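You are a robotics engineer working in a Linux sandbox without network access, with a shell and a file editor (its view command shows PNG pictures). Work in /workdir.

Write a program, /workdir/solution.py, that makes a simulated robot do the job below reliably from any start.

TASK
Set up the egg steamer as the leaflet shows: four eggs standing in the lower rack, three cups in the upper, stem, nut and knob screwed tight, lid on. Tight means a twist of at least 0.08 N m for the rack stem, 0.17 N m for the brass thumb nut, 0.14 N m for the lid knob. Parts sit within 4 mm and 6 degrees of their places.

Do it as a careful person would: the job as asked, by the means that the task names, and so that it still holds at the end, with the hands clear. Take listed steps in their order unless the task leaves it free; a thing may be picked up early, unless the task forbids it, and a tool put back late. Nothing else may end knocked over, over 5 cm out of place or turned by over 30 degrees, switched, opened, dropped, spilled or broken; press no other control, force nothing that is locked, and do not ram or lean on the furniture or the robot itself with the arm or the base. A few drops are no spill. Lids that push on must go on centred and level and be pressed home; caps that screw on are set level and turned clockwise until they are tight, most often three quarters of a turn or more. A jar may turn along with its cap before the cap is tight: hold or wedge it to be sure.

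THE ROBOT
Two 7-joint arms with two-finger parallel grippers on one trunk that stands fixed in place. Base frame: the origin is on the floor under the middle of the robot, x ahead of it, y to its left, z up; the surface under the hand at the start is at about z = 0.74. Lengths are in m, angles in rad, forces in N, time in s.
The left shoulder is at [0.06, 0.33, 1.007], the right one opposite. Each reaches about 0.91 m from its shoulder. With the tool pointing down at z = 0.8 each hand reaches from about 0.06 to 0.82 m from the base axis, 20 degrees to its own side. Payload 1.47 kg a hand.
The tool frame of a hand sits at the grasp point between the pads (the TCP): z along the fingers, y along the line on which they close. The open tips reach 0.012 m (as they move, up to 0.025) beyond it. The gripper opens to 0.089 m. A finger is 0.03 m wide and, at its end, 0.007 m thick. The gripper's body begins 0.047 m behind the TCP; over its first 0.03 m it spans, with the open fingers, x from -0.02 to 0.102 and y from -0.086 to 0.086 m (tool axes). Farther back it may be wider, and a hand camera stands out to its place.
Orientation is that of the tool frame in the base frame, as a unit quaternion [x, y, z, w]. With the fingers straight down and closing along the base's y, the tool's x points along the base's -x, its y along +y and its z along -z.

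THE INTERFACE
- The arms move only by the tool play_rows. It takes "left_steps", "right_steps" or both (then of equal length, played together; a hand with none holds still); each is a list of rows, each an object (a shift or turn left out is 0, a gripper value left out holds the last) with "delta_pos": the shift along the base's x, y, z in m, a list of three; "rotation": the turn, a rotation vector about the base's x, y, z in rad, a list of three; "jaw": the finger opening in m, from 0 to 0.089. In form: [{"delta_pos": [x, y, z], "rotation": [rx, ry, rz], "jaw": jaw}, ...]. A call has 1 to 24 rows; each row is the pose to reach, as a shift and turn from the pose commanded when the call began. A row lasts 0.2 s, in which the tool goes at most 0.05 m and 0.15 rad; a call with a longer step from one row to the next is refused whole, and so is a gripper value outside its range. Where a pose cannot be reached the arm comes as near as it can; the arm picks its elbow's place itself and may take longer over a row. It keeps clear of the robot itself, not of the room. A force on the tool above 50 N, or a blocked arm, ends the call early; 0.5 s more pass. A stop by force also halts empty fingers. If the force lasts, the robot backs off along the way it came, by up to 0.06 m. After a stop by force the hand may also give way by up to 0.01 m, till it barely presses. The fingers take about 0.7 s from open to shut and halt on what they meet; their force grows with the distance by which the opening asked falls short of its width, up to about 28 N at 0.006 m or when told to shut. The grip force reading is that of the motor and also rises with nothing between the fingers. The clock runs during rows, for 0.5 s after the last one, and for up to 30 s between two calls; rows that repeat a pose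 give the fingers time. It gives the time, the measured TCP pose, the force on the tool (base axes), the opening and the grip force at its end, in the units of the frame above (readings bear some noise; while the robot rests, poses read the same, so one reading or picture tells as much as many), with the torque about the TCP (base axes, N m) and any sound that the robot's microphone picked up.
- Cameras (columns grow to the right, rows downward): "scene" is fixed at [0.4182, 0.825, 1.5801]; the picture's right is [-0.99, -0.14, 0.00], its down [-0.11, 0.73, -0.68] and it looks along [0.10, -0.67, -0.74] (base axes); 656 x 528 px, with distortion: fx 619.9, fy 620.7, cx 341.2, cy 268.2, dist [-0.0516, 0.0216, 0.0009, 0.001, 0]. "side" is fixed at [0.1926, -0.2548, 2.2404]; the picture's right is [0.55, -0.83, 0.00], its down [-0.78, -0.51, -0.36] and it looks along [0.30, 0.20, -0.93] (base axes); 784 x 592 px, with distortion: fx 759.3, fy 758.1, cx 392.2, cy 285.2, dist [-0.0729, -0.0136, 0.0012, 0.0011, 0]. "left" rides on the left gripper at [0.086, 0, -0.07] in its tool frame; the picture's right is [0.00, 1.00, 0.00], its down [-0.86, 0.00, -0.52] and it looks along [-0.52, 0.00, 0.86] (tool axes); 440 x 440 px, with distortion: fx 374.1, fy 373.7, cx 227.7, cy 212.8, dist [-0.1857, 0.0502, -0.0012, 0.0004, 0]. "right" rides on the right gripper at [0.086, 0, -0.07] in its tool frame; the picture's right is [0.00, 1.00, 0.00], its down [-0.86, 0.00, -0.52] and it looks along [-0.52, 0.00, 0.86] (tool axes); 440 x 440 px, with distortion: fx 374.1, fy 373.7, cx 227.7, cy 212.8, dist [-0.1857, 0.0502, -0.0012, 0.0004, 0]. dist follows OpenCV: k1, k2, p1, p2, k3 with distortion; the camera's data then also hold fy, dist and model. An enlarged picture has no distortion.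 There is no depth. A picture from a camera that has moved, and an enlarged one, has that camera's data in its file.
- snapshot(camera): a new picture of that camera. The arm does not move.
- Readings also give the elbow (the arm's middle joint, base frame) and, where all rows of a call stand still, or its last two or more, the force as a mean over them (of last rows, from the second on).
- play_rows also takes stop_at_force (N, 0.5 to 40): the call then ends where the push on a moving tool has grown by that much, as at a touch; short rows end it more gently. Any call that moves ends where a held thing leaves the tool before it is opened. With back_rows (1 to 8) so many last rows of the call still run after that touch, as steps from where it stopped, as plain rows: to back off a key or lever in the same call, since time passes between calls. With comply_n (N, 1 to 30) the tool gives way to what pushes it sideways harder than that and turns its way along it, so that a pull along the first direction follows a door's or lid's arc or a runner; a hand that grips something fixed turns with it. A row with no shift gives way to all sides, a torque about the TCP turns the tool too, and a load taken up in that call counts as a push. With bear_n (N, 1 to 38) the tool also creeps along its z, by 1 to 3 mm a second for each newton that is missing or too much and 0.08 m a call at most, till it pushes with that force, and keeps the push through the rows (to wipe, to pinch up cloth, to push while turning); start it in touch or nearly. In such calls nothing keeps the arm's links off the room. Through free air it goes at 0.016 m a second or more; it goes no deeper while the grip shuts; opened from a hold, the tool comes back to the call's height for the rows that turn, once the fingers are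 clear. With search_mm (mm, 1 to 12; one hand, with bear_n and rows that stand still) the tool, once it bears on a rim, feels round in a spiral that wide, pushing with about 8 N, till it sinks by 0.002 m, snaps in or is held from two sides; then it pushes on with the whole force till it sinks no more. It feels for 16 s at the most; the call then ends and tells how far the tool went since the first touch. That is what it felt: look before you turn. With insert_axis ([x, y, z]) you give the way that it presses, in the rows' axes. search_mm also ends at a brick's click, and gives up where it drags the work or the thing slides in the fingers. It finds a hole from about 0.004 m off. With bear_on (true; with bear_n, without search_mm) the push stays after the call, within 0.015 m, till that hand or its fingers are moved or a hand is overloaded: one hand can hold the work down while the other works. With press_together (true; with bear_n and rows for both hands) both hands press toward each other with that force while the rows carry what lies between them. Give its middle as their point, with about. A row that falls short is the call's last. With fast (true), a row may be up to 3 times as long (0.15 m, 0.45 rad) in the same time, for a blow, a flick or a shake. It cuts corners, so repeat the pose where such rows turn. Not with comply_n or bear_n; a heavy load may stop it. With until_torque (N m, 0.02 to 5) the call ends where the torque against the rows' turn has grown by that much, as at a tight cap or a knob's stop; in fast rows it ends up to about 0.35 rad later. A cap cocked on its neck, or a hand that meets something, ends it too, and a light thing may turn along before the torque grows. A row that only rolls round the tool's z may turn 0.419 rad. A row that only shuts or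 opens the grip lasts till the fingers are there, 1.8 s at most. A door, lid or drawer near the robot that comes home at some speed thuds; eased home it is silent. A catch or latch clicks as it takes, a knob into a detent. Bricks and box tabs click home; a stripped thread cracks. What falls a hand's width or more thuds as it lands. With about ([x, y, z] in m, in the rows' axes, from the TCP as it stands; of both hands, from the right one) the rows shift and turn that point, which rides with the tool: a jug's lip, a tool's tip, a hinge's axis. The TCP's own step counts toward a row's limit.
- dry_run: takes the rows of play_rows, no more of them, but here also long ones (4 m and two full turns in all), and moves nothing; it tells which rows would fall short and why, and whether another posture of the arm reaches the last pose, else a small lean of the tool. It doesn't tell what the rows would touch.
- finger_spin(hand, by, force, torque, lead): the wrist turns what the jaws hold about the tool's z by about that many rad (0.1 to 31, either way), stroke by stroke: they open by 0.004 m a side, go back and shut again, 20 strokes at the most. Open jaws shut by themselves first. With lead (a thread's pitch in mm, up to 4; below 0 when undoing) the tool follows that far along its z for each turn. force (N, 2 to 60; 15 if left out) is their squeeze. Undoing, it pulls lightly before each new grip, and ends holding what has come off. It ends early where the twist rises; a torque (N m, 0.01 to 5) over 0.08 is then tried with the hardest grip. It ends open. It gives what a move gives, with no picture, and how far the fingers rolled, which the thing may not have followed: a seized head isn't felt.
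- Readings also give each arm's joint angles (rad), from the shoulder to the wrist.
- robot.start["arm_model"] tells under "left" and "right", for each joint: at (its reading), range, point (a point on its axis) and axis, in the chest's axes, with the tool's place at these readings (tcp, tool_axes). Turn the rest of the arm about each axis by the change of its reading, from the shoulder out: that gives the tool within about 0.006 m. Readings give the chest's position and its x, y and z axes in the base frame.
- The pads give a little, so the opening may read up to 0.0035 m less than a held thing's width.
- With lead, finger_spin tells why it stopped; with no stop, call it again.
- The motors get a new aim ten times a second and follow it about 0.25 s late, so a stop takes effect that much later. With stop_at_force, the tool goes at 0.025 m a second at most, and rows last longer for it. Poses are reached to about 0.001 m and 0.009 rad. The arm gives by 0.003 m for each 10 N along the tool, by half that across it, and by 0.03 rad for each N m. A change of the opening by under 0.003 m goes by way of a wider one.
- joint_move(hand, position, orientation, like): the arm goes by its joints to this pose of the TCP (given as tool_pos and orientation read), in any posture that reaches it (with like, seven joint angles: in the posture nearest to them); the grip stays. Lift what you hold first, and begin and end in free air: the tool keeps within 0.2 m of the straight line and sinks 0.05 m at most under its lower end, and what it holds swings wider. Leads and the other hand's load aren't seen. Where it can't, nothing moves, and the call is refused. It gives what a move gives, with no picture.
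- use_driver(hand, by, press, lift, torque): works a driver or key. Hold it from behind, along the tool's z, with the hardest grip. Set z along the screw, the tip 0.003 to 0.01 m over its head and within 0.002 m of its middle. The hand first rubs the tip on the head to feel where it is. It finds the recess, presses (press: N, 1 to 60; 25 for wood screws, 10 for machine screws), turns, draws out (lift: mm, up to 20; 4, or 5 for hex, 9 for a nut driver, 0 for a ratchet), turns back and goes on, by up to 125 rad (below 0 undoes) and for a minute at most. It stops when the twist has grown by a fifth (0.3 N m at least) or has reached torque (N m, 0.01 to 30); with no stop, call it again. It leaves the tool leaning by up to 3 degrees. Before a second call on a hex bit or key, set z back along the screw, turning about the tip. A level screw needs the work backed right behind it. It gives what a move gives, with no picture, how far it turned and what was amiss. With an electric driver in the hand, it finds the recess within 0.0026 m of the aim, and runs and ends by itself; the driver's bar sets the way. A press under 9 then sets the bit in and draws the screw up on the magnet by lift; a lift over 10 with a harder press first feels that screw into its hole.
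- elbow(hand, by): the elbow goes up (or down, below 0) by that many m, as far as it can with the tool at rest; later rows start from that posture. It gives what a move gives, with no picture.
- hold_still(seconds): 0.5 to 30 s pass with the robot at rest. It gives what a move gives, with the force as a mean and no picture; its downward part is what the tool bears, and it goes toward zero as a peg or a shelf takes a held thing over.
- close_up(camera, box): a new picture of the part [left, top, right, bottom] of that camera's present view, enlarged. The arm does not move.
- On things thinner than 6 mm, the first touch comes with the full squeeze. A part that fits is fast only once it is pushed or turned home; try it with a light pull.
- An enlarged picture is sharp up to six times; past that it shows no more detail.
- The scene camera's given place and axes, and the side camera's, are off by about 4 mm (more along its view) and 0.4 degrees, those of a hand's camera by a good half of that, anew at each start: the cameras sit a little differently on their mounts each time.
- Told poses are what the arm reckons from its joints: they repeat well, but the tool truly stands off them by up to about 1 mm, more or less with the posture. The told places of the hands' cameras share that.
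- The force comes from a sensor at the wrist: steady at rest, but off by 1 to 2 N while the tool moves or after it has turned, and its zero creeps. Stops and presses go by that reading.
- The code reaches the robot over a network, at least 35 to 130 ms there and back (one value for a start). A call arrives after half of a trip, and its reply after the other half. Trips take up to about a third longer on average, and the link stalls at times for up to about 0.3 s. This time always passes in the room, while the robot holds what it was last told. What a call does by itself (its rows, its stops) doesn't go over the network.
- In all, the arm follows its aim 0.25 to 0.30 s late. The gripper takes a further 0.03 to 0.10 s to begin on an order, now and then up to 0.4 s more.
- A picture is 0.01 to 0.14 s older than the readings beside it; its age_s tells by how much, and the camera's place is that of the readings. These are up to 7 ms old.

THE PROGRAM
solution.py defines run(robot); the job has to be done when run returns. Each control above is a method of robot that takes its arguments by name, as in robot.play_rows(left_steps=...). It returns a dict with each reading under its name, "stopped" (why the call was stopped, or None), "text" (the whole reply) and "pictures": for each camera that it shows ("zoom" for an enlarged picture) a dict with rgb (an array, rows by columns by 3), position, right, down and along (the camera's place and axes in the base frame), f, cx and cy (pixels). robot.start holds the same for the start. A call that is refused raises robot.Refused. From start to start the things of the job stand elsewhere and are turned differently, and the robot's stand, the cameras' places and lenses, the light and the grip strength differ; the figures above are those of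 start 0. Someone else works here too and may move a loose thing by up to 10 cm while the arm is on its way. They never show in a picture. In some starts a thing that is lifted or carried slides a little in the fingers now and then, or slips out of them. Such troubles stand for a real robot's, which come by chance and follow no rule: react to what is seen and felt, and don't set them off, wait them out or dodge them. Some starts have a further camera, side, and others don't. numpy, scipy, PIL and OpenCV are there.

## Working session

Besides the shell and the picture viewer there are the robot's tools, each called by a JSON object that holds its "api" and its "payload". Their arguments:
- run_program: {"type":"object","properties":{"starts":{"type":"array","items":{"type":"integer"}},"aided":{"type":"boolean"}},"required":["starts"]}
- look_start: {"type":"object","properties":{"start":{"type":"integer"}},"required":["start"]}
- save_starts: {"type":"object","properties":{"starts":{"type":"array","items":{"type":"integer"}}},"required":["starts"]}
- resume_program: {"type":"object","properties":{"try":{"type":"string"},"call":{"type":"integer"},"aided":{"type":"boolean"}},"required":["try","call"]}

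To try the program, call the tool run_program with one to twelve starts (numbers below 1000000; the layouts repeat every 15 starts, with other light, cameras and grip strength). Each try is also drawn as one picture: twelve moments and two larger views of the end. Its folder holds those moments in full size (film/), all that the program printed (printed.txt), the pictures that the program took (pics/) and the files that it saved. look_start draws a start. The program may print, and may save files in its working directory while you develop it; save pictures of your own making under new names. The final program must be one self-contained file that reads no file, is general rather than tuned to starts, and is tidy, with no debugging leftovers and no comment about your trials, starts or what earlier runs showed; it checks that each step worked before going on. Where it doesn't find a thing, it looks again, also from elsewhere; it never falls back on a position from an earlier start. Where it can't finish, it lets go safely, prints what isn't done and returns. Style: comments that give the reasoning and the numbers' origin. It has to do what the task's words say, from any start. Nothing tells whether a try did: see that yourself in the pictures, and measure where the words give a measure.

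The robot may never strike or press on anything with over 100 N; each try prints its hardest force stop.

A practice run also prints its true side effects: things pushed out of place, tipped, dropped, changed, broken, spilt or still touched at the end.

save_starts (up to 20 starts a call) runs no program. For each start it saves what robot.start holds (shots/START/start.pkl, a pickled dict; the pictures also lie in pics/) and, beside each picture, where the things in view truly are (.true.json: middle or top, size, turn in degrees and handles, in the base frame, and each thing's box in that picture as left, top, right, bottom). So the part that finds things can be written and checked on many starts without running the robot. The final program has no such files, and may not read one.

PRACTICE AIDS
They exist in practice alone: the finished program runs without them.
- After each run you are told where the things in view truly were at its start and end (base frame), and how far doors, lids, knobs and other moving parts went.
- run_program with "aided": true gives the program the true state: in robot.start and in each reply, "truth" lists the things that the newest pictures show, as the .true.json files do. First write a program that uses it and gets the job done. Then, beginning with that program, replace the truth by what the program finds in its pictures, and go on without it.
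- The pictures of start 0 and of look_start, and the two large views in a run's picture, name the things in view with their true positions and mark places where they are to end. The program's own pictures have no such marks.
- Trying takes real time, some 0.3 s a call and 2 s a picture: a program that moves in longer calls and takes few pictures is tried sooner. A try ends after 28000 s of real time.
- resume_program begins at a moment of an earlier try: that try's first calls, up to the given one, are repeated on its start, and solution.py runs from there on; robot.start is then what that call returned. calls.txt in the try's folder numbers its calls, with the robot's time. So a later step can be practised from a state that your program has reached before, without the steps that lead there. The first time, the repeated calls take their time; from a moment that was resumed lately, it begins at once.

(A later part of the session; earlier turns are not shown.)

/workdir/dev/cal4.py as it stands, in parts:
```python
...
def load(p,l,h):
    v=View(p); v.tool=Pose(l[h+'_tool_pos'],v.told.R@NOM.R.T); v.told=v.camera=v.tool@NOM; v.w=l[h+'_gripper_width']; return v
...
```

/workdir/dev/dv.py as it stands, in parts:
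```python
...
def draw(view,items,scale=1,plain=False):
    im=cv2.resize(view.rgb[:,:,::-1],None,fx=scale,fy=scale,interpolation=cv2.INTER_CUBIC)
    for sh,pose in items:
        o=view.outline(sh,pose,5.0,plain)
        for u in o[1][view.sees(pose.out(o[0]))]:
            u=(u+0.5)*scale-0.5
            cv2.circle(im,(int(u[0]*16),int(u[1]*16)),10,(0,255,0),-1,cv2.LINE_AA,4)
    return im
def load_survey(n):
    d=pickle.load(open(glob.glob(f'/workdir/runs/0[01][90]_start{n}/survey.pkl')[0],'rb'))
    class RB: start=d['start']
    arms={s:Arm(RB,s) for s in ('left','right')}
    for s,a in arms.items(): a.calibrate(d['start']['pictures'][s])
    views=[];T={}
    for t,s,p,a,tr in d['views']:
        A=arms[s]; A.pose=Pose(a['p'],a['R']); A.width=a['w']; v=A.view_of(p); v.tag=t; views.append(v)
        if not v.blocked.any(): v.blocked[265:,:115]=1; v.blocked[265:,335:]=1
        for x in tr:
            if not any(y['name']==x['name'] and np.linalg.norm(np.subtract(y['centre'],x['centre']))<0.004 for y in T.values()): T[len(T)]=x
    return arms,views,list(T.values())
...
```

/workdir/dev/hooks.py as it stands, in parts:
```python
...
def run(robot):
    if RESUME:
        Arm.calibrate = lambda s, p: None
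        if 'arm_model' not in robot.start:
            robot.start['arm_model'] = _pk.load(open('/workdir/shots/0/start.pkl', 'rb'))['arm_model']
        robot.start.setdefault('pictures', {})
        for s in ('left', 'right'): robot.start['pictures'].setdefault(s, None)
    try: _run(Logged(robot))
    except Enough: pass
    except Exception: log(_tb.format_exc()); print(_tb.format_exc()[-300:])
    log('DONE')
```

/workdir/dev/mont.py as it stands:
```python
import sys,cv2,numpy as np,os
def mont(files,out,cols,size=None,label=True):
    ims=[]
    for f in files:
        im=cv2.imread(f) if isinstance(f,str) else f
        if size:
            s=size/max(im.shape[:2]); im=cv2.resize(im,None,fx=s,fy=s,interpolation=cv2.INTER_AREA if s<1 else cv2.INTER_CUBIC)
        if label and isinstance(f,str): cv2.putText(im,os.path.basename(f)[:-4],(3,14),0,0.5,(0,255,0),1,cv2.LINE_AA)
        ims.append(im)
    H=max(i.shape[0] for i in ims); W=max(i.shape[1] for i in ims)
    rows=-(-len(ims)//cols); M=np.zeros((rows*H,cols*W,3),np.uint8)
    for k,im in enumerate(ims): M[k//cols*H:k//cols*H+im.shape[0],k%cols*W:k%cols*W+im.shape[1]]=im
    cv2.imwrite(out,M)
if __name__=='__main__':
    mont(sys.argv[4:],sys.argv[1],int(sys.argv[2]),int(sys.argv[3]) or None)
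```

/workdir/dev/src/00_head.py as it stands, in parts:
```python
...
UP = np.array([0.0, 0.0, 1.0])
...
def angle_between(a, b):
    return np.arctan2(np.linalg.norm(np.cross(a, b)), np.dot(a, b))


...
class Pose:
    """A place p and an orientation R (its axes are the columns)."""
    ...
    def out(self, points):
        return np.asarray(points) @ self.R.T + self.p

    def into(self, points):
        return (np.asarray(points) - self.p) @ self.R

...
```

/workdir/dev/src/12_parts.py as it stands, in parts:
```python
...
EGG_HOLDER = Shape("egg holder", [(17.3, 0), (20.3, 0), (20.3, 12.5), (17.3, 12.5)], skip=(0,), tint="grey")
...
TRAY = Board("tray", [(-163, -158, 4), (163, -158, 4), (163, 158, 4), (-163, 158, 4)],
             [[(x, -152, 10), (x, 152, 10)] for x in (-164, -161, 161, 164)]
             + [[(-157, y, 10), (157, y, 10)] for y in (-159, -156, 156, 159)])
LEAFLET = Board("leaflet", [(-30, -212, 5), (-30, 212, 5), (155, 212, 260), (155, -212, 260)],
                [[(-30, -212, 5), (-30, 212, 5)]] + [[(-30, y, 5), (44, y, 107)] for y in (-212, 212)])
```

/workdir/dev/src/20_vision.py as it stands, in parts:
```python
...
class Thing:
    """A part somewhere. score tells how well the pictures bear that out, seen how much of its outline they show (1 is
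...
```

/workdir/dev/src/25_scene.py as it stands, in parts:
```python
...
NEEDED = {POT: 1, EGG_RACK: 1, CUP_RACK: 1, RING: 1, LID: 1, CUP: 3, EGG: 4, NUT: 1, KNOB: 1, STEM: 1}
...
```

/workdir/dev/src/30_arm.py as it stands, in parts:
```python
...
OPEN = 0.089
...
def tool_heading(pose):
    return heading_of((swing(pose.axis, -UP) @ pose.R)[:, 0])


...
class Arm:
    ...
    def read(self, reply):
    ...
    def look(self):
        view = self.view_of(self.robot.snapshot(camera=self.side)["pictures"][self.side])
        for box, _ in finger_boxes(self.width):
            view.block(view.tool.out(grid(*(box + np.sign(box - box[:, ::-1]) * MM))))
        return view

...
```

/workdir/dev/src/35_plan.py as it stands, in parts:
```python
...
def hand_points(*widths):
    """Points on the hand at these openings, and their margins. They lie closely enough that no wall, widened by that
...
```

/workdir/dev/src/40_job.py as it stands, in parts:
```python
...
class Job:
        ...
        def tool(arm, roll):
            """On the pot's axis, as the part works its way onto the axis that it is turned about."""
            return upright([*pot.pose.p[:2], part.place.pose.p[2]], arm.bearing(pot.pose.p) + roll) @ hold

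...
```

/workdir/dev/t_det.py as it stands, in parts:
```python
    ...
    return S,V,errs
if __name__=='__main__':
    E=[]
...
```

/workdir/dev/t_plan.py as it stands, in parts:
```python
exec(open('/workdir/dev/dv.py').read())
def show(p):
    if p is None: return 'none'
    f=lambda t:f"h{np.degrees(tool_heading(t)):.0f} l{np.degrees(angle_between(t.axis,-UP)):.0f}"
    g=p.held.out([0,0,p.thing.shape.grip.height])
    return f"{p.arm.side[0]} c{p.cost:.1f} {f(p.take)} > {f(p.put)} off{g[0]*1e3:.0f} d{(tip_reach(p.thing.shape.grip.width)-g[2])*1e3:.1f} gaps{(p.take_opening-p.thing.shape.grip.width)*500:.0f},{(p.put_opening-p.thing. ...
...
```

{"api": "run_program", "payload": {"starts": [0,16,17,20], "aided": true}}

```text
start 0: the program ran to its end; ended at 630 s after 300 calls; force stops 0; side effects: none; picture: runs/018_start0/film.png
truly, at the start (base frame, m): steamer pot middle [0.65, 0.03, 0.766], turned -90.0 degrees; egg rack middle [0.576, 0.378, 0.769], turned -90.0 degrees; steamer ring middle [0.718, -0.187, 0.783], turned -90.0 degrees; cup rack middle [0.724, 0.242, 0.752], turned -90.0 degrees; glass steamer lid middle [0.583, -0.312, 0.765], turned -90.0 degrees; brown hen egg middle [0.434, 0.058, 0.768], turned 13.0 degrees; brown hen egg middle [0.428, 0.235, 0.768], turned 85.0 degrees; brown hen egg middle [0.451, 0.159, 0.768], turned 83.0 degrees; brown hen egg middle [0.596, 0.186, 0.775], turned -90.0 degrees; poaching cup middle [0.741, 0.395, 0.756], turned -119.0 degrees; poaching cup middle [0.878, 0.323, 0.752], turned 100.0 degrees; poaching cup middle [0.424, -0.097, 0.752], turned -93.0 degrees; rack stem middle [0.775, -0.355, 0.782], turned -90.0 degrees; brass thumb nut middle [0.538, -0.193, 0.75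], turned 4.0 degrees; lid knob middle [0.888, -0.384, 0.753], turned 107.0 degrees; grey lid tray middle [0.65, -0.25, 0.747], turned -90.0 degrees
truly, at the end (base frame, m): steamer pot middle [0.65, 0.03, 0.766], turned -90.0 degrees; egg rack middle [0.651, 0.029, 0.77], turned -90.0 degrees; steamer ring middle [0.651, 0.031, 0.825], turned -90.0 degrees; cup rack middle [0.651, 0.029, 0.845], turned -90.0 degrees; glass steamer lid middle [0.583, -0.312, 0.765], turned -90.0 degrees; brown hen egg middle [0.615, 0.065, 0.778], turned 164.0 degrees; brown hen egg middle [0.614, -0.007, 0.778], turned -36.0 degrees; brown hen egg middle [0.687, -0.007, 0.778], turned 120.0 degrees; brown hen egg middle [0.687, 0.065, 0.778], turned -31.0 degrees; poaching cup middle [0.741, 0.394, 0.756], turned -119.0 degrees; poaching cup middle [0.878, 0.323, 0.752], turned 100.0 degrees; poaching cup middle [0.424, -0.097, 0.752], turned -93.0 degrees; rack stem middle [0.651, 0.029, 0.824], turned -53.0 degrees; brass thumb nut middle [0.651, 0.029, 0.866], turned 64.0 degrees; lid knob middle [0.888, -0.384, 0.753], turned 107.0 degrees; grey egg tray middle [0.65, 0.309, 0.748], turned -90.0 degrees
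Trying again: the fingers missed the egg
Trying again: the egg isn't where it was
self.examine(arm, pot, tool(arm, 0).R)
    ~~~~~~~~~~~~^^^^^^^^^^^^^^^^^^^^^^^^^^
  File "solution.py", line 1634, in g
    r = f(self, *a, **k)
  File "solution.py", line 1322, in examine
    raise Setback(f"the {thing.shape.name} isn't where it was")
<run_path>.Setback: the pot isn't where it was

start 16: the program ran to its end; ended at 208 s after 129 calls; force stops 0; side effects: none; picture: runs/018_start16/film.png
truly, at the start (base frame, m): steamer pot middle [0.65, -0.07, 0.766], turned -90.0 degrees; egg rack middle [0.576, 0.278, 0.769], turned -90.0 degrees; steamer ring middle [0.718, -0.287, 0.783], turned -90.0 degrees; cup rack middle [0.724, 0.142, 0.752], turned -90.0 degrees; glass steamer lid middle [0.583, -0.412, 0.765], turned -90.0 degrees; brown hen egg middle [0.413, 0.183, 0.768], turned -170.0 degrees; brown hen egg middle [0.43, 0.05, 0.768], turned -58.0 degrees; brown hen egg middle [0.596, 0.154, 0.775], turned -90.0 degrees; brown hen egg middle [0.596, 0.086, 0.775], turned -90.0 degrees; poaching cup middle [0.706, 0.33, 0.756], turned -90.0 degrees; poaching cup middle [0.775, 0.274, 0.756], turned -90.0 degrees; poaching cup middle [0.428, -0.239, 0.752], turned -67.0 degrees; rack stem middle [0.775, -0.455, 0.782], turned -90.0 degrees; brass thumb nut middle [0.851, -0.345, 0.746], turned 82.0 degrees; lid knob middle [0.918, -0.451, 0.753], turned 28.0 degrees; grey egg tray middle [0.65, 0.21, 0.748], turned -90.0 degrees
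truly, at the end (base frame, m): steamer pot middle [0.65, -0.07, 0.766], turned -90.0 degrees; egg rack middle [0.649, -0.069, 0.77], turned -90.0 degrees; steamer ring middle [0.718, -0.287, 0.783], turned -90.0 degrees; cup rack middle [0.724, 0.142, 0.752], turned -90.0 degrees; glass steamer lid middle [0.583, -0.412, 0.765], turned -90.0 degrees; brown hen egg middle [0.413, 0.183, 0.768], turned -170.0 degrees; brown hen egg middle [0.43, 0.05, 0.768], turned -58.0 degrees; brown hen egg middle [0.596, 0.154, 0.775], turned -90.0 degrees; brown hen egg middle [0.596, 0.086, 0.775], turned -90.0 degrees; poaching cup middle [0.706, 0.33, 0.756], turned -90.0 degrees; poaching cup middle [0.775, 0.274, 0.756], turned -90.0 degrees; poaching cup middle [0.428, -0.239, 0.752], turned -67.0 degrees; rack stem middle [0.649, -0.069, 0.826], turned 58.0 degrees; brass thumb nut middle [0.851, -0.345, 0.746], turned 82.0 degrees; lid knob middle [0.918, -0.451, 0.753], turned 28.0 degrees; steamer leaflet middle [0.93, -0.07, 0.873], turned -90.0 degrees
ssemble
    self.screw(stem)
    ~~~~~~~~~~^^^^^^
  File "solution.py", line 1693, in g
    try: return f(self, *a, **k)
                ~^^^^^^^^^^^^^^^
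  File "solution.py", line 1554, in screw
    raise Setback(f"the {shape.name} doesn't get tight")
<run_path>.Setback: the stem doesn't get tight

start 17: the program ran to its end; ended at 888 s after 491 calls; force stops 0; side effects: st egg1 broken; picture: runs/018_start17/film.png
truly, at the start (base frame, m): steamer pot middle [0.629, -0.028, 0.766], turned -90.0 degrees; egg rack middle [0.576, 0.328, 0.769], turned -90.0 degrees; steamer ring middle [0.718, -0.237, 0.783], turned -90.0 degrees; cup rack middle [0.724, 0.192, 0.752], turned -90.0 degrees; glass steamer lid middle [0.583, -0.362, 0.765], turned -90.0 degrees; brown hen egg middle [0.528, 0.204, 0.775], turned -90.0 degrees; brown hen egg middle [0.46, 0.095, 0.768], turned 99.0 degrees; brown hen egg middle [0.596, 0.204, 0.775], turned -90.0 degrees; brown hen egg middle [0.442, 0.187, 0.768], turned 146.0 degrees; poaching cup middle [0.715, 0.394, 0.756], turned 57.0 degrees; poaching cup middle [0.929, 0.264, 0.752], turned -110.0 degrees; poaching cup middle [0.44, 0.024, 0.752], turned -176.0 degrees; rack stem middle [0.775, -0.405, 0.782], turned -90.0 degrees; brass thumb nut middle [0.77, -0.502, 0.746], turned -151.0 degrees; lid knob middle [0.701, -0.5, 0.753], turned -161.0 degrees; grey lid tray middle [0.65, -0.3, 0.747], turned -90.0 degrees
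truly, at the end (base frame, m): steamer pot middle [0.629, -0.028, 0.766], turned -90.0 degrees; egg rack middle [0.628, -0.029, 0.77], turned -94.0 degrees; steamer ring middle [0.718, -0.237, 0.783], turned -90.0 degrees; cup rack middle [0.724, 0.192, 0.752], turned -90.0 degrees; glass steamer lid middle [0.583, -0.362, 0.765], turned -90.0 degrees; brown hen egg middle [0.595, 0.009, 0.778], turned 41.0 degrees; brown hen egg middle [-8.683, 4.442, -60.02], turned 13.0 degrees; brown hen egg middle [0.667, 0.005, 0.778], turned -33.0 degrees; brown hen egg middle [0.59, -0.063, 0.778], turned 24.0 degrees; poaching cup middle [0.715, 0.394, 0.756], turned 57.0 degrees; poaching cup middle [0.929, 0.264, 0.752], turned -110.0 degrees; poaching cup middle [0.44, 0.024, 0.752], turned -176.0 degrees; rack stem middle [0.628, -0.029, 0.824], turned -57.0 degrees; brass thumb nut middle [0.77, -0.502, 0.746], turned -151.0 degrees; lid knob middle [0.701, -0.5, 0.753], turned -161.0 degrees; grey egg tray middle [0.65, 0.26, 0.748], turned -90.0 degrees
Trying again: stopped in row 4 (left hand): the held thing left the tool; the commanded pose is now the measured one
Trying again: the egg isn't where it was
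Trying again: the egg is nowhere to be seen
Trying again: the egg is nowhere to be seen
Trying again: the egg isn't where it was
Trying again: the egg is nowhere to be seen
Trying again: the egg isn't where it was
Trying again: the egg is nowhere to be seen
Trying again: the egg isn't where it was
^^^^^^^^^^^^^^^^^^^^^^^^^^
  File "solution.py", line 1693, in g
    try: return f(self, *a, **k)
                ~^^^^^^^^^^^^^^^
  File "solution.py", line 1483, in bring
    raise Setback(f"the {shape.name} can't be brought to its place")
<run_path>.Setback: the egg can't be brought to its place

start 20: the program ran to its end; ended at 191 s after 112 calls; force stops 0; side effects: none; picture: runs/018_start20/film.png
truly, at the start (base frame, m): steamer pot middle [0.657, -0.06, 0.766], turned -89.0 degrees; egg rack middle [0.576, 0.278, 0.769], turned -90.0 degrees; steamer ring middle [0.718, -0.287, 0.783], turned -90.0 degrees; cup rack middle [0.724, 0.142, 0.752], turned -90.0 degrees; glass steamer lid middle [0.583, -0.412, 0.765], turned -90.0 degrees; brown hen egg middle [0.389, 0.109, 0.768], turned 44.0 degrees; brown hen egg middle [0.528, 0.086, 0.775], turned -90.0 degrees; brown hen egg middle [0.414, -0.075, 0.768], turned -159.0 degrees; brown hen egg middle [0.46, 0.049, 0.768], turned 6.0 degrees; poaching cup middle [0.706, 0.33, 0.756], turned -90.0 degrees; poaching cup middle [0.789, 0.345, 0.756], turned 131.0 degrees; poaching cup middle [0.564, -0.278, 0.756], turned -85.0 degrees; rack stem middle [0.775, -0.455, 0.782], turned -90.0 degrees; brass thumb nut middle [0.914, -0.363, 0.746], turned 174.0 degrees; lid knob middle [0.458, -0.259, 0.753], turned 19.0 degrees; grey lid tray middle [0.65, -0.35, 0.747], turned -90.0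 degrees
truly, at the end (base frame, m): steamer pot middle [0.657, -0.06, 0.766], turned -89.0 degrees; egg rack middle [0.656, -0.06, 0.77], turned -90.0 degrees; steamer ring middle [0.718, -0.287, 0.783], turned -90.0 degrees; cup rack middle [0.724, 0.142, 0.752], turned -90.0 degrees; glass steamer lid middle [0.583, -0.412, 0.765], turned -90.0 degrees; brown hen egg middle [0.389, 0.109, 0.768], turned 44.0 degrees; brown hen egg middle [0.528, 0.086, 0.775], turned -90.0 degrees; brown hen egg middle [0.414, -0.075, 0.768], turned -159.0 degrees; brown hen egg middle [0.46, 0.049, 0.768], turned 6.0 degrees; poaching cup middle [0.706, 0.33, 0.756], turned -90.0 degrees; poaching cup middle [0.789, 0.345, 0.756], turned 131.0 degrees; poaching cup middle [0.564, -0.278, 0.756], turned -85.0 degrees; rack stem middle [0.656, -0.06, 0.826], turned 97.0 degrees; brass thumb nut middle [0.914, -0.363, 0.746], turned 174.0 degrees; lid knob middle [0.458, -0.259, 0.753], turned 19.0 degrees; steamer leaflet middle [0.928, -0.071, 0.873], turned -90.0 degrees
ssemble
    self.screw(stem)
    ~~~~~~~~~~^^^^^^
  File "solution.py", line 1693, in g
    try: return f(self, *a, **k)
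                ~^^^^^^^^^^^^^^^
  File "solution.py", line 1554, in screw
    raise Setback(f"the {shape.name} doesn't get tight")
<run_path>.Setback: the stem doesn't get tight
```

```bash
cd /workdir; cut -c1-200 runs/018_start0/dev.log | grep -v '^ *File\|^    ' | head -100
```

```text
[0 0s] STEP 1 survey 
[24 30s] STEP 2 bring egg rack
[26 64s]   examine [13] pot s0.70 at [649.5  29.4 766. ] tilt 0.0/0 ERR [-0.5 -0.6  0. ] dyaw 0.1
[28 67s]   examine [14] egg rack s0.76 at [575.7 377.1 769.1] tilt 0.2/0 ERR [-0.3 -0.9  0.1] dyaw -0.0
[28 67s]   plan l c0.1 h-11 l0 > h-11 l0 off-0 d10.0 gaps10,10 to [649.5  29.4 745. ]
[31 74s]   took w15.6 f27 off[-0.2 -0.2 -0.7]
[34 78s]   hold [15] moved [-0.4  0.2 -0.4] turned [ 0.1 -0.1 -0.1] at [649.7  29.6 824.4] tilt 0.3/0 ERR [-1.3 -0.4 -0.6] dyaw 0.2
[34 78s]   on pot at [649.2  29.4 766. ] tilt 0.0/0 ERR [-0.8 -0.6  0. ] dyaw -0.2
[36 83s]   lower -> -0.6 xy [0.2 0. ] F [0.7 0.5 1.3]
[40 88s]   examine [16] egg rack s0.67 at [649.7  29.3 770.2] tilt 0.2/0 ERR [-0.3 -0.7  0.2] dyaw 0.0
[40 88s]   sits True off [ 0.3 -0.  -0.3] yaw -0.0 at [649.7  29.3 770.2] tilt 0.2/0 ERR [-0.3 -0.7  0.2] dyaw 0.0
[40 88s] STEP 3 bring stem
[44 100s]   ELBOW [ 241.3 -507.  1164. ]
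[46 102s]   examine [17, 18] stem s0.50 at [ 775.2 -354.7  782.5] tilt 0.0/0 ERR [0.2 0.3 0.5]
[46 102s]   plan r c1.4 h0 l7 > h30 l7 off-0 d14.0 gaps10,10 to [649.6  29.3 785.2]
[50 111s]   took w14.8 f27 off[-0.3  0.3  0.1]
[53 116s]   hold [19] moved [-0.5 -0.4 -0.5] turned [-0.   0.3 -0. ] at [649.   30.1 869. ] tilt 0.7/0 ERR [-1.   0.1 -0. ]
[53 116s]   on egg rack at [650.2  30.3 770.2] tilt 0.2/0 ERR [0.2 0.3 0.2] dyaw 0.2
[55 121s]   lower -> 3.2 xy [0.6 0.2] F [0.2 0.  1.6]
[59 126s]   examine [20] stem s0.57 at [651.   31.3 826.7] tilt 0.3/0 ERR [-0.   1.3 -0.3]
[59 126s]   sits True off [0.9 0.9 3. ] yaw 0.0 at [651.   31.3 826.7] tilt 0.3/0 ERR [-0.   1.3 -0.3]
[59 126s] STEP 4 screw stem
[64 139s]   examine [21] pot s0.68 at [649.5  29.2 766. ] tilt 0.0/0 ERR [-0.5 -0.8  0. ] dyaw 0.3
[98 229s]   stopped: stopped in row 23 (left hand): the torque grew by the amount asked; the commanded pose is now the measured one
[99 230s]   run_down 5.5 strokes, roll -1.66
[106 241s]   tighten 8N -> 0.13 0 0 -1 11 12 3 -1
[109 245s]   examine [22] egg rack s0.66 at [649.3  28.9 770.1] tilt 0.1/0 ERR [ 0.3 -1.1  0.1] dyaw 0.4
[109 245s]   sits True off [-0.3 -0.4 -0.4] yaw -0.7 at [649.4  28.9 770.1] tilt 0.1/0 ERR [ 0.4 -1.1  0.1] dyaw 0.4
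[109 245s] STEP 5 bring egg
[114 253s]   examine [23, 24] egg s0.78 at [595.6 185.5 775.1] tilt 0.0/0 ERR [-0.4 -0.5  0.1]
[114 253s]   plan l c1.7 h-15 l7 > h44 l7 off-0 d13.0 gaps10,10 to [685.8  64.6 750. ]
[117 262s]   took w42.1 f15 off[-0.2 -0.5  0.1]
[120 265s]   hold [25] moved [0.4 0.6 0.4] turned [-0.2 -0.6  0. ] at [686.2  64.6 856.9] tilt 0.8/1 ERR [ 0.2 -0.4 -0.1]
[120 265s]   on egg rack at [648.8  28.7 770.1] tilt 0.1/0 ERR [-0.2 -1.3  0.1] dyaw 0.4
[122 271s]   lower -> 0.2 xy [0.3 0.3] F [-0.2  0.1  0.2]
[128 278s]   examine [26, 27] egg s0.86 at [685.3  64.4 778.4] tilt 0.5/1 ERR [-0.7 -0.6  0.4]
[128 278s]   sits True off [0.1 0.  0.3] yaw 0.0 at [685.3  64.4 778.4] tilt 0.5/1 ERR [-0.7 -0.6  0.4]
[128 278s] STEP 6 bring egg
[132 286s]   examine [28, 29] egg s0.72 at [433.1  57.5 767.8] tilt 0.0/0 ERR [-0.9 -0.5 -0.2]
[132 286s]   plan l c2.4 h-30 l7 > h119 l7 off5 d13.0 gaps10,10 to [613.1  65.1 749.9]
[135 296s]   took w42.4 f16 off[-0.3  0.6 -0.4]
[138 302s]   hold [30] moved [ 0.2 -0.4  0.2] turned [ 0.3 -0.3 -0. ] at [612.7  65.2 869.3] tilt 0.3/1 ERR [-0.3 -0.8  0.3]
[138 302s]   on egg rack at [649.2  28.5 770.1] tilt 0.1/0 ERR [ 0.2 -1.5  0.1] dyaw 0.4
[140 308s]   lower -> -0.4 xy [0.  0.4] F [ 0.4 -1.1  0.2]
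[146 318s]   examine [31, 32] egg s0.78 at [613.9  65.2 777.5] tilt 1.2/0 ERR [-0.1 -0.8 -0.5]
[146 318s]   sits True off [ 0.4  0.3 -0.5] yaw 0.0 at [613.9  65.2 777.5] tilt 1.2/0 ERR [-0.1 -0.8 -0.5]
[146 318s] STEP 7 bring egg
[150 324s]   examine [33, 34] egg s0.69 at [450.8 158.6 767.8] tilt 0.0/0 ERR [-0.2 -0.4 -0.2]
[150 324s]   plan l c1.5 h-30 l7 > h-136 l7 off-0 d13.0 gaps10,10 to [612.8  -7.3 750. ]
[154 334s] SETBACK the fingers missed the egg
[157 340s]   examine [35] egg rack s0.66 at [648.8  28.3 770.2] tilt 0.4/0 ERR [-1.2 -0.7  0.2] dyaw 0.4
[161 349s] SETBACK the egg isn't where it was
[165 357s]   found egg s0.61 at [428.5 234.6 767.9] tilt 0.0/0 ERR [ 0.5 -0.4 -0.1]
[168 367s]   examine [40] egg rack s0.67 at [649.3  28.8 769.6] tilt 0.4/0 ERR [-0.7 -0.2 -0.4] dyaw 0.1
[172 375s]   examine [41, 42] egg s0.71 at [428.  234.7 768.1] tilt 0.0/0 ERR [-0.  -0.3  0.1]
[172 375s]   plan l c2.0 h-15 l7 > h-136 l7 off5 d13.0 gaps10,10 to [612.7  -6.6 749.3]
[175 384s]   took w42.9 f16 off[-0.4 -0.   0.4]
[178 390s]   hold [43] moved [0.2 0.2 0.2] turned [-0.  -0.8  0. ] at [612.3  -7.1 827.9] tilt 0.9/0 ERR [-0.7 -1.1 -0.1]
[178 390s]   on egg rack at [649.7  29.  769.6] tilt 0.4/0 ERR [-0.3  0.  -0.4] dyaw 0.3
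[180 395s]   lower -> 1.0 xy [-0.2 -0.9] F [ 0.1 -0.6  0.9]
[187 402s]   examine [44, 45] egg s0.86 at [613.3  -7.1 778.4] tilt 0.9/0 ERR [-0.7 -0.1  0.4]
[187 402s]   sits True off [ 0.1 -0.6  1. ] yaw -0.0 at [613.3  -7.1 778.4] tilt 0.9/0 ERR [-0.7 -0.1  0.4]
[187 402s] STEP 8 bring egg
[192 416s]   examine [46, 47] egg s0.69 at [371.8 187.4 762.9] tilt 82.8/86 ERR [-1.2 -0.6  0.9]
[192 416s]   plan l c7.8 h-21 l30 > h84 l52 off-5 d11.0 gaps10,10 to [528.  185.2 747. ]
[195 429s]   took w42.4 f18 off[-0.3 -0.2  0.1]
[198 434s]   hold [48] moved [0.9 0.3 0.9] turned [-0.  -0.1 -0. ] at [528.8 186.7 810. ] tilt 0.4/3 ERR [-0.2 -0.3  0. ]
[198 434s]   on egg holder at [528.  185.2 750.2] tilt 0.0
[200 439s]   lower -> -0.5 xy [-0.7 -0.4] F [-0.1 -0.6  2.9]
[208 457s]   examine [49, 50] egg s0.57 at [527.8 185.4 773.5] tilt 1.1/2 ERR [-0.2 -0.6 -1.5]
[208 457s]   plan r c5.7 h26 l1 > h-43 l0 off0 d6.0 gaps10,10 to [685.3  -7.4 749.2]
[211 467s]   took w42.4 f18 off[-0.5  0.   0.6]
[214 472s]   hold [51] moved [-0.7 -0.5 -0.7] turned [-0.8  0.  -0. ] at [686.2  -6.2 830.4] tilt 1.2/3 ERR [ 0.2  0.8 -0.6]
[214 472s]   on egg rack at [650.3  29.7 769.6] tilt 0.4/0 ERR [ 0.3  0.7 -0.4] dyaw -0.6
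[216 478s]   lower -> 0.6 xy [-0.1  0.2] F [ 0.4 -0.3  1.5]
[224 488s]   examine [52, 53] egg s0.91 at [686.2  -6.6 778.1] tilt 2.1/2 ERR [0.2 0.4 0.1]
[224 488s]   sits True off [ 0.2 -0.   0.8] yaw 0.0 at [686.2  -6.6 778.1] tilt 2.1/2 ERR [0.2 0.4 0.1]
[224 488s] STEP 9 bring ring
[226 491s]   examine [54] pot s0.69 at [650.2  30.5 766. ] tilt 0.0/0 ERR [0.2 0.5 0. ] dyaw -0.1
[228 494s]   examine [55] ring s0.80 at [ 718.4 -186.4  783. ] tilt 0.0/0 ERR [0.4 0.6 0. ]
[228 494s]   plan r c0.0 h0 l0 > h-0 l0 off0 d15.0 gaps10,10 to [650.2  30.5 786. ]
[231 500s]   took w3.1 f25 off[-0.3  0.  -0.9]
[234 504s]   hold [56] moved [0.3 1.  0.3] turned [-0.4  0.3  0. ] at [651.8  29.7 867.9] tilt 0.9/1 ERR [0.8 0.7 0.9]
[234 504s]   on pot at [650.4  30.4 766. ] tilt 0.0/0 ERR [0.4 0.4 0. ] dyaw -0.1
[236 509s]   lower -> 0.6 xy [0.9 0.9] F [ 0.  -0.5  2.4]
[240 514s]   examine [57] ring s0.79 at [651.1  31.6 825. ] tilt 0.3/0 ERR [ 0.1  0.6 -0. ]
[240 514s]   sits True off [0.7 1.3 0.4] yaw -0.0 at [651.1  31.7 825.4] tilt 0.4/0 ERR [0.1 0.7 0.4]
[240 514s] STEP 10 bring cup rack
[245 527s]   examine [58, 59] stem s0.47 at [649.7  28.4 823.6] tilt 0.0/0 ERR [-0.3 -0.6 -0.4]
[247 531s]   examine [60] cup rack s0.83 at [723.5 240.4 752. ] tilt 0.0/0 ERR [-0.5 -0.6  0. ] dyaw 0.1
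[247 531s]   plan l c0.1 h-15 l0 > h-15 l0 off0 d6.0 gaps10,10 to [649.7  28.4 836.9]
[250 536s]   took w17.9 f28 off[-0.8 -0.6  0.7]
[253 541s]   hold [61] moved [-0.3  1.   0.6] turned [-0.1  0.1 -0.1] at [650.1  27.8 903.9] tilt 0.4/0 ERR [-0.9 -0.2 -0.1] dyaw 0.1
[253 541s]   on stem at [649.7  28.4 823.6] tilt 0.0/0 ERR [-0.3 -0.6 -0.4]
[255 548s]   lower -> -0.1 xy [ 0.  -0.2] F [-0.1  0.   1.8]
[259 552s]   examine [62] cup rack s0.82 at [650.3  28.  844.9] tilt 0.2/0 ERR [-0.7 -1.  -0.1] dyaw 0.0
[259 552s]   sits True off [ 0.5 -0.4 -0.3] yaw 0.0 at [650.2  28.  844.6] tilt 0.1/0 ERR [-0.8 -1.  -0.4] dyaw -0.0
[259 552s] STEP 11 bring nut
[263 565s]   examine [63] nut s0.57 at [ 538.1 -192.8  750.5] tilt 0.0/0 ERR [0.1 0.2 0.5]
[263 565s]   plan r c2.1 h-30 l7 > h30 l7 off-0 d5.0 gaps10,10 to [650.2  28.  852.6]
```

```bash
cd /workdir && for n in 16 20; do cut -c1-220 runs/018_start$n/dev.log | grep '^\[' | tail -16; done; cut -c1-200 runs/018_start17/dev.log | grep '^\[' | grep -n -B8 -A8 "left the tool" | head -40
```

```text
[47 106s]   took w14.5 f26 off[-0.1 -0.1  0.8]
[50 110s]   hold [18] moved [0.2 0.  0.2] turned [ 0.1 -0.4  0. ] at [650.9 -69.8 869.2] tilt 0.0/0 ERR [-0.1  0.2 -0.8]
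[50 110s]   on egg rack at [650.3 -69.7 770.2] tilt 0.4/0 ERR [-0.7  0.3  0.2] dyaw -0.5
[52 115s]   lower -> 2.9 xy [0.1 0.3] F [0.  0.1 1.2]
[56 119s]   examine [19] stem s0.59 at [650.1 -69.6 826.7] tilt 0.1/0 ERR [-0.9 -0.6 -0.3]
[56 119s]   sits True off [-0.1 -0.   3. ] yaw 0.0 at [650.1 -69.6 826.7] tilt 0.1/0 ERR [-0.9 -0.6 -0.3]
[56 119s] STEP 4 screw stem
[58 121s]   examine [20] pot s0.71 at [649.6 -69.6 766. ] tilt 0.0/0 ERR [-0.4  0.4  0. ] dyaw 0.3
[64 135s]   stopped: stopped in row 9 (right hand): the torque grew by the amount asked; the commanded pose is now the measured one
[65 136s]   run_down 0.8 strokes, roll 0.71
[83 156s]   tighten 8N -> 0.01 6 6 6 8 7 9 8 8 8 10 9 9 9 9 10 10 8 9
[103 178s]   tighten 10N -> 0.02 6 7 6 7 8 9 8 8 9 9 9 10 8 9 9 10 10 10 8 8
[129 208s]   tighten 13N -> 0.04 6 6 4 8 6 7 9 9 8 8 9 10 10 10 10 7 10 11 10 10 10 10 10 9 9 7
[129 208s] SETBACK the stem doesn't get tight
[129 208s] Traceback (most recent call last):
[129 208s] DONE
[47 107s]   took w14.4 f28 off[0.7 0.2 0.2]
[50 112s]   hold [18] moved [-0.1 -0.4 -0.1] turned [-0.1 -0.1 -0. ] at [655.7 -59.2 868.7] tilt 0.3/0 ERR [-0.3 -0.2  0.7]
[50 112s]   on egg rack at [656.5 -59.6 769.5] tilt 0.2/0 ERR [-0.5  0.4 -0.5] dyaw -0.2
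[52 116s]   lower -> 3.9 xy [-0.6  0.2] F [0.1 0.3 1.3]
[56 121s]   examine [19] stem s0.67 at [655.5 -59.9 826. ] tilt 0.1/0 ERR [-0.5  0.1 -1. ]
[56 121s]   sits True off [-1.  -0.3  3. ] yaw 0.0 at [655.5 -59.9 826. ] tilt 0.1/0 ERR [-0.5  0.1 -1. ]
[56 121s] STEP 4 screw stem
[58 122s]   examine [20] pot s0.72 at [656.6 -59.5 766. ] tilt 0.0/0 ERR [-0.4  0.5  0. ] dyaw -0.2
[64 138s]   stopped: stopped in row 11 (right hand): the torque grew by the amount asked; the commanded pose is now the measured one
[65 139s]   run_down 0.8 strokes, roll 0.32
[77 152s]   tighten 8N -> 0.01 4 4 3 6 6 6 6 6 6 5 5 5
[94 171s]   tighten 10N -> 0.02 4 4 2 5 5 6 6 6 7 7 6 7 6 6 7 4 5
[112 190s]   tighten 13N -> 0.01 4 5 6 5 5 5 6 6 6 7 7 6 7 7 7 7 6 6
[112 190s] SETBACK the stem doesn't get tight
[112 190s] Traceback (most recent call last):
[112 190s] DONE
1-[0 0s] STEP 1 survey 
2-[24 31s] STEP 2 bring egg rack
3-[26 66s]   examine [13] pot s0.73 at [628.8 -27.6 766. ] tilt 0.0/0 ERR [-0.2  0.4  0. ] dyaw -0.1
4-[28 70s]   examine [14] egg rack s0.80 at [575.2 328.1 769.3] tilt 0.2/0 ERR [-0.8  0.1  0.3] dyaw 0.0
5-[28 70s]   plan l c0.3 h-8 l0 > h-8 l0 off0 d10.0 gaps10,10 to [628.8 -27.6 745. ]
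6-[31 76s]   took w15.5 f28 off[ 0.3  0.3 -0.5]
7:[33 79s]   stopped: stopped in row 4 (left hand): the held thing left the tool; the commanded pose is now the measured one
8:[33 79s] SETBACK stopped in row 4 (left hand): the held thing left the tool; the commanded pose is now the measured one
9-[33 79s]   set_down w0.0
10-[38 87s]   found egg rack s0.78 at [574.8 325.8 770.1] tilt 0.0/0 ERR [-1.2 -0.2  1.1] dyaw -0.0
11-[40 92s]   examine [17] pot s0.69 at [628.7 -27.6 766. ] tilt 0.0/0 ERR [-0.3  0.4  0. ] dyaw -0.4
12-[42 96s]   examine [18] egg rack s0.81 at [574.9 326.2 769.4] tilt 0.1/0 ERR [-1.1  0.2  0.4] dyaw -0.0
13-[42 96s]   plan l c0.3 h-15 l0 > h-20 l0 off0 d10.0 gaps10,10 to [628.7 -27.6 745. ]
14-[45 101s]   took w15.8 f28 off[ 0.2 -0.7  0. ]
15-[48 106s]   hold [19] moved [0.1 0.6 0.1] turned [-0.  0. -0.] at [628.5 -27.4 823.4] tilt 0.1/0 ERR [-0.5  0.6  0.4] dyaw 0.4
16-[48 106s]   on pot at [629.  -27.6 766. ] tilt 0.0/0 ERR [0.  0.4 0. ] dyaw -0.5
```

```bash
cd /workdir && ls -la --time-style=full-iso runs/018_start*/dev.log runs/018_start*/v001.pkl | cut -c30-; cut -c1-200 runs/018_start0/dev.log | grep '^\[' | tail -n +101; echo; cut -c1-170 runs/018_start17/dev.log | grep '^\[' | grep -v "on egg\|sits True" | sed -n 26,85p
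```

```text
70 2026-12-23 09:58:27.672474784 +0000 runs/018_start0/dev.log
05 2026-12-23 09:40:42.461746338 +0000 runs/018_start0/v001.pkl
58 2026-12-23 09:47:00.276505654 +0000 runs/018_start16/dev.log
49 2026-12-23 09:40:44.992522508 +0000 runs/018_start16/v001.pkl
79 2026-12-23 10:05:21.952456179 +0000 runs/018_start17/dev.log
49 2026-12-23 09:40:44.423269626 +0000 runs/018_start17/v001.pkl
13 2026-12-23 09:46:26.572507168 +0000 runs/018_start20/dev.log
05 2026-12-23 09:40:41.458053085 +0000 runs/018_start20/v001.pkl
[266 572s]   took w26.0 f28 off[-0.1  0.4 -0.2]
[269 577s]   hold [64] moved [-2.9 -0.4  2.3] turned [0.1 1.9 0. ] at [648.9  27.7 900.3] tilt 2.0/0 ERR [-2.1 -0.3 -2.7]
[269 577s]   on cup rack at [650.5  28.9 844.6] tilt 0.1/0 ERR [-0.5 -0.1 -0.4] dyaw 0.1
[271 581s]   lower -> 6.9 xy [-0.1  0.4] F [ 0.  -0.2  1.3]
[272 582s]   lower -> 6.8 xy [0.2 0.3] F [ 0.5  0.  -0.1]
[275 586s]   lower -> 7.0 xy [0.4 0.8] F [-0.2 -0.1  0.9]
[276 588s]   lower -> 6.9 xy [-0.   0.1] F [-0.1 -0.5  0.2]
[279 591s]   lower -> 6.8 xy [0.2 0.6] F [0.2 0.7 1.2]
[280 593s]   lower -> 6.8 xy [ 0.2 -0.1] F [ 0.2 -0.2  0.1]
[283 596s]   lower -> 6.9 xy [-0.  -0.1] F [0.  0.  0.9]
[284 598s]   lower -> 6.8 xy [0.2 0. ] F [0.  0.2 0.4]
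[287 602s]   lower -> 4.1 xy [ 0.2 -0.6] F [-0.6 -0.2  0. ]
[291 605s]   examine [65] nut s0.60 at [649.7  28.7 862.1] tilt 0.1/0 ERR [-1.3 -0.3 -3.9]
[291 605s]   sits True off [-0.8 -0.2  3. ] yaw 0.0 at [649.7  28.7 862.1] tilt 0.1/0 ERR [-1.3 -0.3 -3.9]
[291 605s] STEP 12 screw nut
[300 630s]   follow_pot at [650.4  30.4 766. ] tilt 0.0/0 ERR [0.4 0.4 0. ] dyaw -0.1
[300 630s] SETBACK the pot isn't where it was
[300 630s] Traceback (most recent call last):
[300 630s] DONE

[70 146s] STEP 4 screw stem
[72 148s]   examine [24] pot s0.70 at [628.8 -27.8 766. ] tilt 0.0/0 ERR [-0.2  0.2  0. ] dyaw -0.6
[106 231s]   stopped: stopped in row 23 (right hand): the torque grew by the amount asked; the commanded pose is now the measured one
[107 232s]   run_down 5.5 strokes, roll -1.65
[113 242s]   tighten 8N -> 0.16 -2 0 2 14 6 -2
[116 245s]   examine [25] egg rack s0.64 at [627.9 -28.5 770.2] tilt 0.0/0 ERR [-0.1 -0.5  0.2] dyaw 0.4
[116 245s] STEP 5 bring egg
[119 257s]   SOUND heard crash
[122 261s] SETBACK the egg isn't where it was
[126 268s]   found egg s0.76 at [595.3 204.3 774.9] tilt 0.0/0 ERR [-0.7  0.3 -0.1]
[129 276s]   examine [30] egg rack s0.63 at [627.8 -28.4 770.2] tilt 0.1/0 ERR [-0.2 -0.4  0.2] dyaw 0.5
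[134 284s]   examine [31, 32] egg s0.83 at [595.6 204.5 774.8] tilt 0.0/0 ERR [-0.4  0.5 -0.2]
[134 284s]   plan l c2.0 h-15 l7 > h41 l7 off-0 d13.0 gaps10,10 to [666.    5.3 750. ]
[137 292s]   took w41.9 f12 off[ 0.5 -0.1  0.1]
[140 296s]   hold [33] moved [ 0.4 -0.   0.4] turned [ 0.3 -0.1 -0. ] at [666.8   5.7 827.7] tilt 0.4/1 ERR [-0.2 -0.3 -0.3]
[142 301s]   lower -> -0.1 xy [0.7 0.3] F [ 0.5 -0.3  0.9]
[150 314s]   examine [34, 35] egg s0.79 at [666.2   5.4 778.9] tilt 0.9/0 ERR [-0.8  0.4  0.9]
[150 314s] STEP 6 bring egg
[155 325s]   examine [36, 37] egg s0.73 at [527.7 204.7 774.9] tilt 0.0/0 ERR [-0.3 -0.3 -0.1]
[155 325s]   plan l c2.4 h-15 l7 > h117 l7 off5 d13.0 gaps10,10 to [593.8   9.5 750.1]
[158 334s]   took w41.9 f12 off[-0.3 -0.1  0. ]
[162 341s]   hold [38] moved [0.3 0.2 0.3] turned [-0.  -0.4  0. ] at [593.5  10.3 868.5] tilt 0.6/0 ERR [-0.5  0.3 -0.5]
[164 347s]   lower -> -0.8 xy [0.1 0. ] F [0.6 0.  0.2]
[171 357s]   examine [39, 40] egg s0.81 at [594.2   9.5 778.2] tilt 1.0/0 ERR [-0.8  0.5  0.2]
[171 357s] STEP 7 bring egg
[175 364s]   examine [41, 42] egg s0.47 at [441.7 186.6 768.1] tilt 0.0/0 ERR [-0.3 -0.4  0.1]
[175 364s]   plan l c2.0 h-15 l7 > h-139 l7 off-0 d13.0 gaps10,10 to [589.9 -62.4 750.2]
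[178 373s]   took w42.9 f13 off[ 0.1 -0.  -0. ]
[181 378s]   hold [43] moved [ 0.3 -0.   0.3] turned [-0.3 -0.3  0. ] at [590.  -62.5 857.5] tilt 0.4/1 ERR [0.  0.5 0.5]
[183 384s]   lower -> 0.1 xy [-0.  -0.3] F [ 0.2 -0.2  1.1]
[190 394s]   examine [44, 45] egg s0.83 at [589.8 -62.5 778.6] tilt 1.0/0 ERR [-0.2  0.5  0.6]
[190 394s] STEP 8 bring egg
[192 399s]   unfold left [-2.6  0.3  2.4  2.2  0.3  1.   1.6]
[241 469s] SETBACK the egg is nowhere to be seen
[289 540s] SETBACK the egg is nowhere to be seen
[315 590s]   examine [106] egg rack s0.62 at [628.7 -28.3 771.1] tilt 0.4/0 ERR [0.7 0.7 1.1] dyaw 0.0
[320 600s] SETBACK the egg isn't where it was
[375 683s] SETBACK the egg is nowhere to be seen
[401 734s]   examine [147] egg rack s0.61 at [629.1 -28.4 770.6] tilt 0.8/0 ERR [1.1 0.6 0.6] dyaw -0.4
[405 743s] SETBACK the egg isn't where it was
[459 825s] SETBACK the egg is nowhere to be seen
[487 881s]   examine [188] egg rack s0.73 at [628.3 -27.7 770.1] tilt 0.8/0 ERR [0.3 1.3 0.1] dyaw 0.1
[491 888s] SETBACK the egg isn't where it was
[491 888s] SETBACK the egg can't be brought to its place
[491 888s] Traceback (most recent call last):
[491 888s] DONE
```

```bash
cd /workdir && sed -n '114,123p' runs/018_start17/calls.txt | cut -c1-260; echo; sed -n '146,157p' runs/018_start0/calls.txt | cut -c1-260; ls runs/018_start17/film | head -20
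cat > dev/show.py <<'E'
"""python3 dev/show.py run v1 v2 ... -> /tmp/m.png montage of saved looks with outlines"""
exec(open('/workdir/dev/dv.py').read())
SH={s.name:s for s in list(NEEDED)+[TRAY,LEAFLET,EGG_HOLDER]}
def thing(x): return None if x is None else Thing(SH[x[0]],Pose(x[1],x[2]),x[3])
_arms={}
def load_view(run,n):
    d=pickle.load(open(f'/workdir/runs/{run}/v{n:03d}.pkl','rb'))
    if not _arms:
        class RB: start=pickle.load(open('/workdir/shots/0/start.pkl','rb'))
        _arms.update({s:Arm(RB,s) for s in ('left','right')})
    a=_arms[d['side']]; a.pose=Pose(d['p'],d['R']); a.width=d['width']; a.mount=Pose(*d['mount']); a.wood=d['wood']; a.load=thing(d['load'])
    class R2:
        def snapshot(camera): return {'pictures':{camera:d['picture']}}
    a.robot=R2; v=a.look(); v.d=d; v.arm=a; v.things=[thing(x) for x in d['things']]; v.load=a.load
    return v
def sheet(ims,cols=3,out='/tmp/m.png'):
    ims=ims+[0*ims[0]]*(-len(ims)%cols)
    cv2.imwrite(out,np.vstack([np.hstack(ims[k:k+cols]) for k in range(0,len(ims),cols)]))
if __name__=='__main__':
    ims=[]
    for n in sys.argv[2:]:
        v=load_view(sys.argv[1],int(n.rstrip('r')))
        items=[(t.shape,t.pose) for t in v.things if t.shape in NEEDED]+([(v.load.shape,v.tool@v.load.pose)] if v.load else [])
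        im=draw(v,[] if n.endswith('r') else [i for i in items if v.camera.into(i[1].p)[2]>0.03]); cv2.putText(im,n,(5,20),0,0.7,(0,0,255),2); ims.append(im)
    sheet(ims,min(3,len(ims)))
E
python3 dev/show.py 018_start17 25 26 27 28
```

```text
114 243.5 s play_rows
115 245.2 s play_rows
116 245.2 s snapshot
117 252.0 s play_rows
118 253.0 s play_rows
119 257.4 s play_rows
120 257.5 s snapshot
121 261.4 s play_rows
122 261.4 s snapshot
123 265.1 s play_rows

146 317.6 s snapshot
147 320.3 s play_rows
148 320.4 s snapshot
149 324.4 s play_rows
150 324.5 s snapshot
151 329.2 s play_rows
152 332.2 s play_rows
153 333.2 s play_rows
154 334.5 s play_rows
155 336.4 s play_rows
156 340.3 s play_rows
157 340.4 s snapshot
00_0s.png
01_26s.png
02_92s.png
03_120s.png
04_155s.png
05_197s.png
06_283s.png
07_360s.png
08_444s.png
09_549s.png
10_775s.png
11_888s.png
```

View /tmp/m.png

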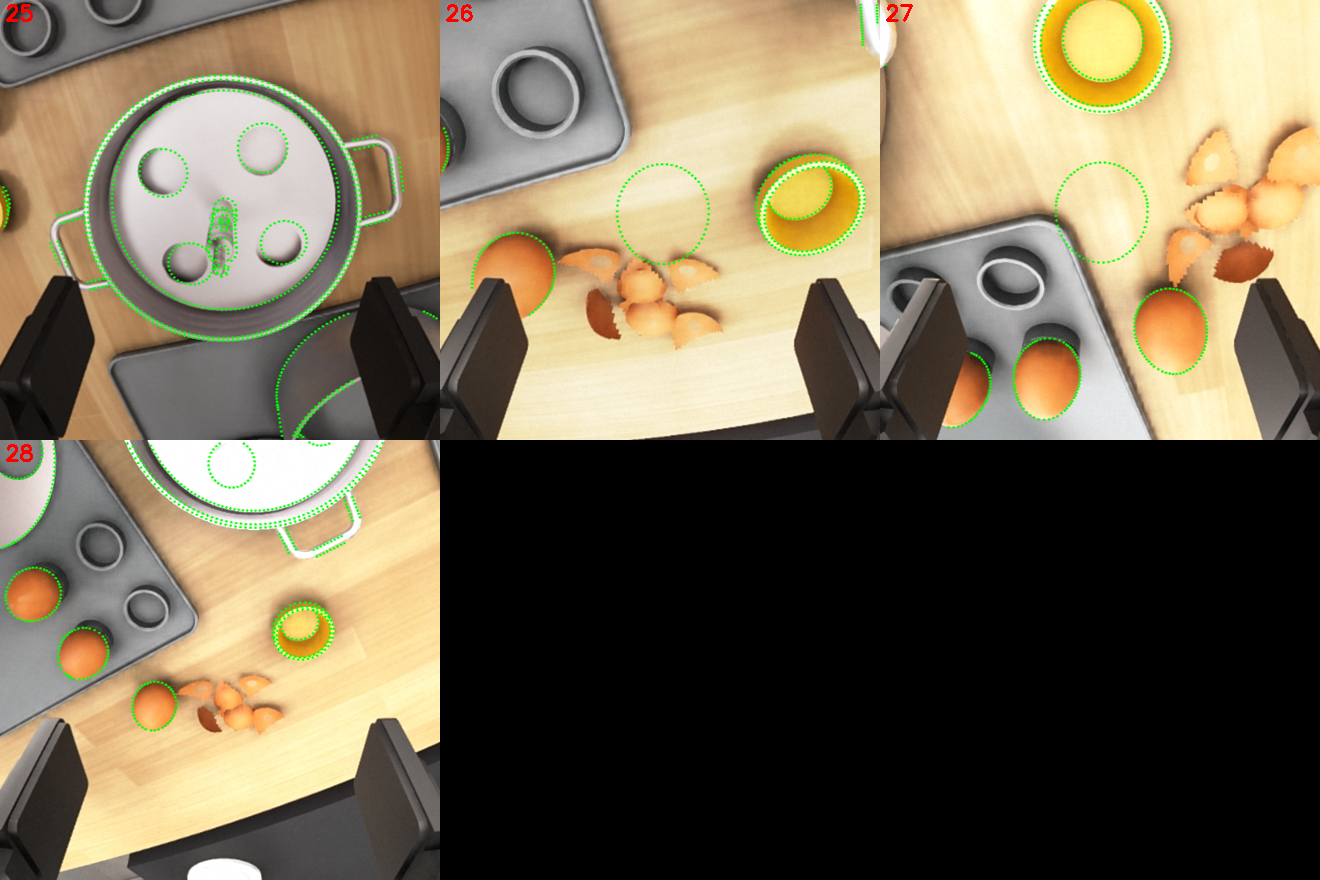

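```bash
cd /workdir && ls runs/018_start17 | grep -v '^v\|^state'; cat > /tmp/a.py <<'E'
__name__='x'
exec(open('/workdir/dev/show.py').read())
for run,ns in (('018_start17',(24,25,26,27)),('018_start0',(32,33,34,35,36,37,38,46))):
  for n in ns:
    v=load_view(run,n); t=v.tool
    print(run,n,v.d['call'],v.side,t.p*1e3,'h%.0f l%.0f'%(np.degrees(tool_heading(t)),np.degrees(angle_between(t.axis,-UP))),'low %.0f'%(t.out(hand_points(OPEN)[0])[:,2].min()*1e3),
      [(x['centre'],x['tilt']) for x in v.d['truth'] if 'hen' in x['name'] and x['centre'][0]<0.5])
E
python3 /tmp/a.py; python3 dev/show.py 018_start0 33 34 36 37 38 39
```

```text
calls.txt
dev.log
film
film.png
pics
printed.txt
solution.py
018_start17 24 72 right [636.6 -23.  933.1] h30 l15 low 917 [([0.46, 0.095, 0.768], 0), ([0.442, 0.187, 0.768], 0)]
018_start17 25 116 right [632.5 -21.5 927.6] h75 l15 low 912 [([0.46, 0.095, 0.768], 0), ([0.442, 0.187, 0.768], 0)]
018_start17 26 120 left [466.5  93.2 851.2] h-15 l0 low 839 [([-8.683, 4.442, -60.02], 137), ([0.442, 0.187, 0.768], 0)]
018_start17 27 122 left [458.2  89.3 851.2] h-105 l0 low 839 [([-8.683, 4.442, -60.02], 137), ([0.442, 0.187, 0.768], 0)]
018_start0 32 146 left [619.9  62.4 860.8] h-15 l0 low 849 [([0.428, 0.235, 0.768], 0), ([0.451, 0.159, 0.768], 0)]
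018_start0 33 148 left [457.5 155.7 850.8] h-30 l0 low 839 [([0.428, 0.235, 0.768], 0), ([0.451, 0.159, 0.768], 0)]
018_start0 34 150 left [455.4 164.3 850.6] h60 l0 low 839 [([0.428, 0.235, 0.768], 0), ([0.451, 0.159, 0.768], 0)]
018_start0 35 157 left [615.3  -5.4 921.1] h-135 l1 low 909 [([0.428, 0.235, 0.768], 0), ([0.373, 0.188, 0.762], 86)]
018_start0 36 159 left [457.1 155.5 850.9] h-30 l0 low 839 [([0.428, 0.235, 0.768], 0), ([0.373, 0.188, 0.762], 86)]
018_start0 37 161 left [453.9 164.  850.7] h60 l0 low 838 [([0.428, 0.235, 0.768], 0), ([0.373, 0.188, 0.762], 86)]
018_start0 38 163 left [529.  113.4 989.5] h-30 l0 low 977 [([0.428, 0.235, 0.768], 0), ([0.373, 0.188, 0.762], 86)]
018_start0 46 190 left [379.1 186.5 845.2] h-15 l0 low 833 [([0.373, 0.188, 0.762], 86)]
```

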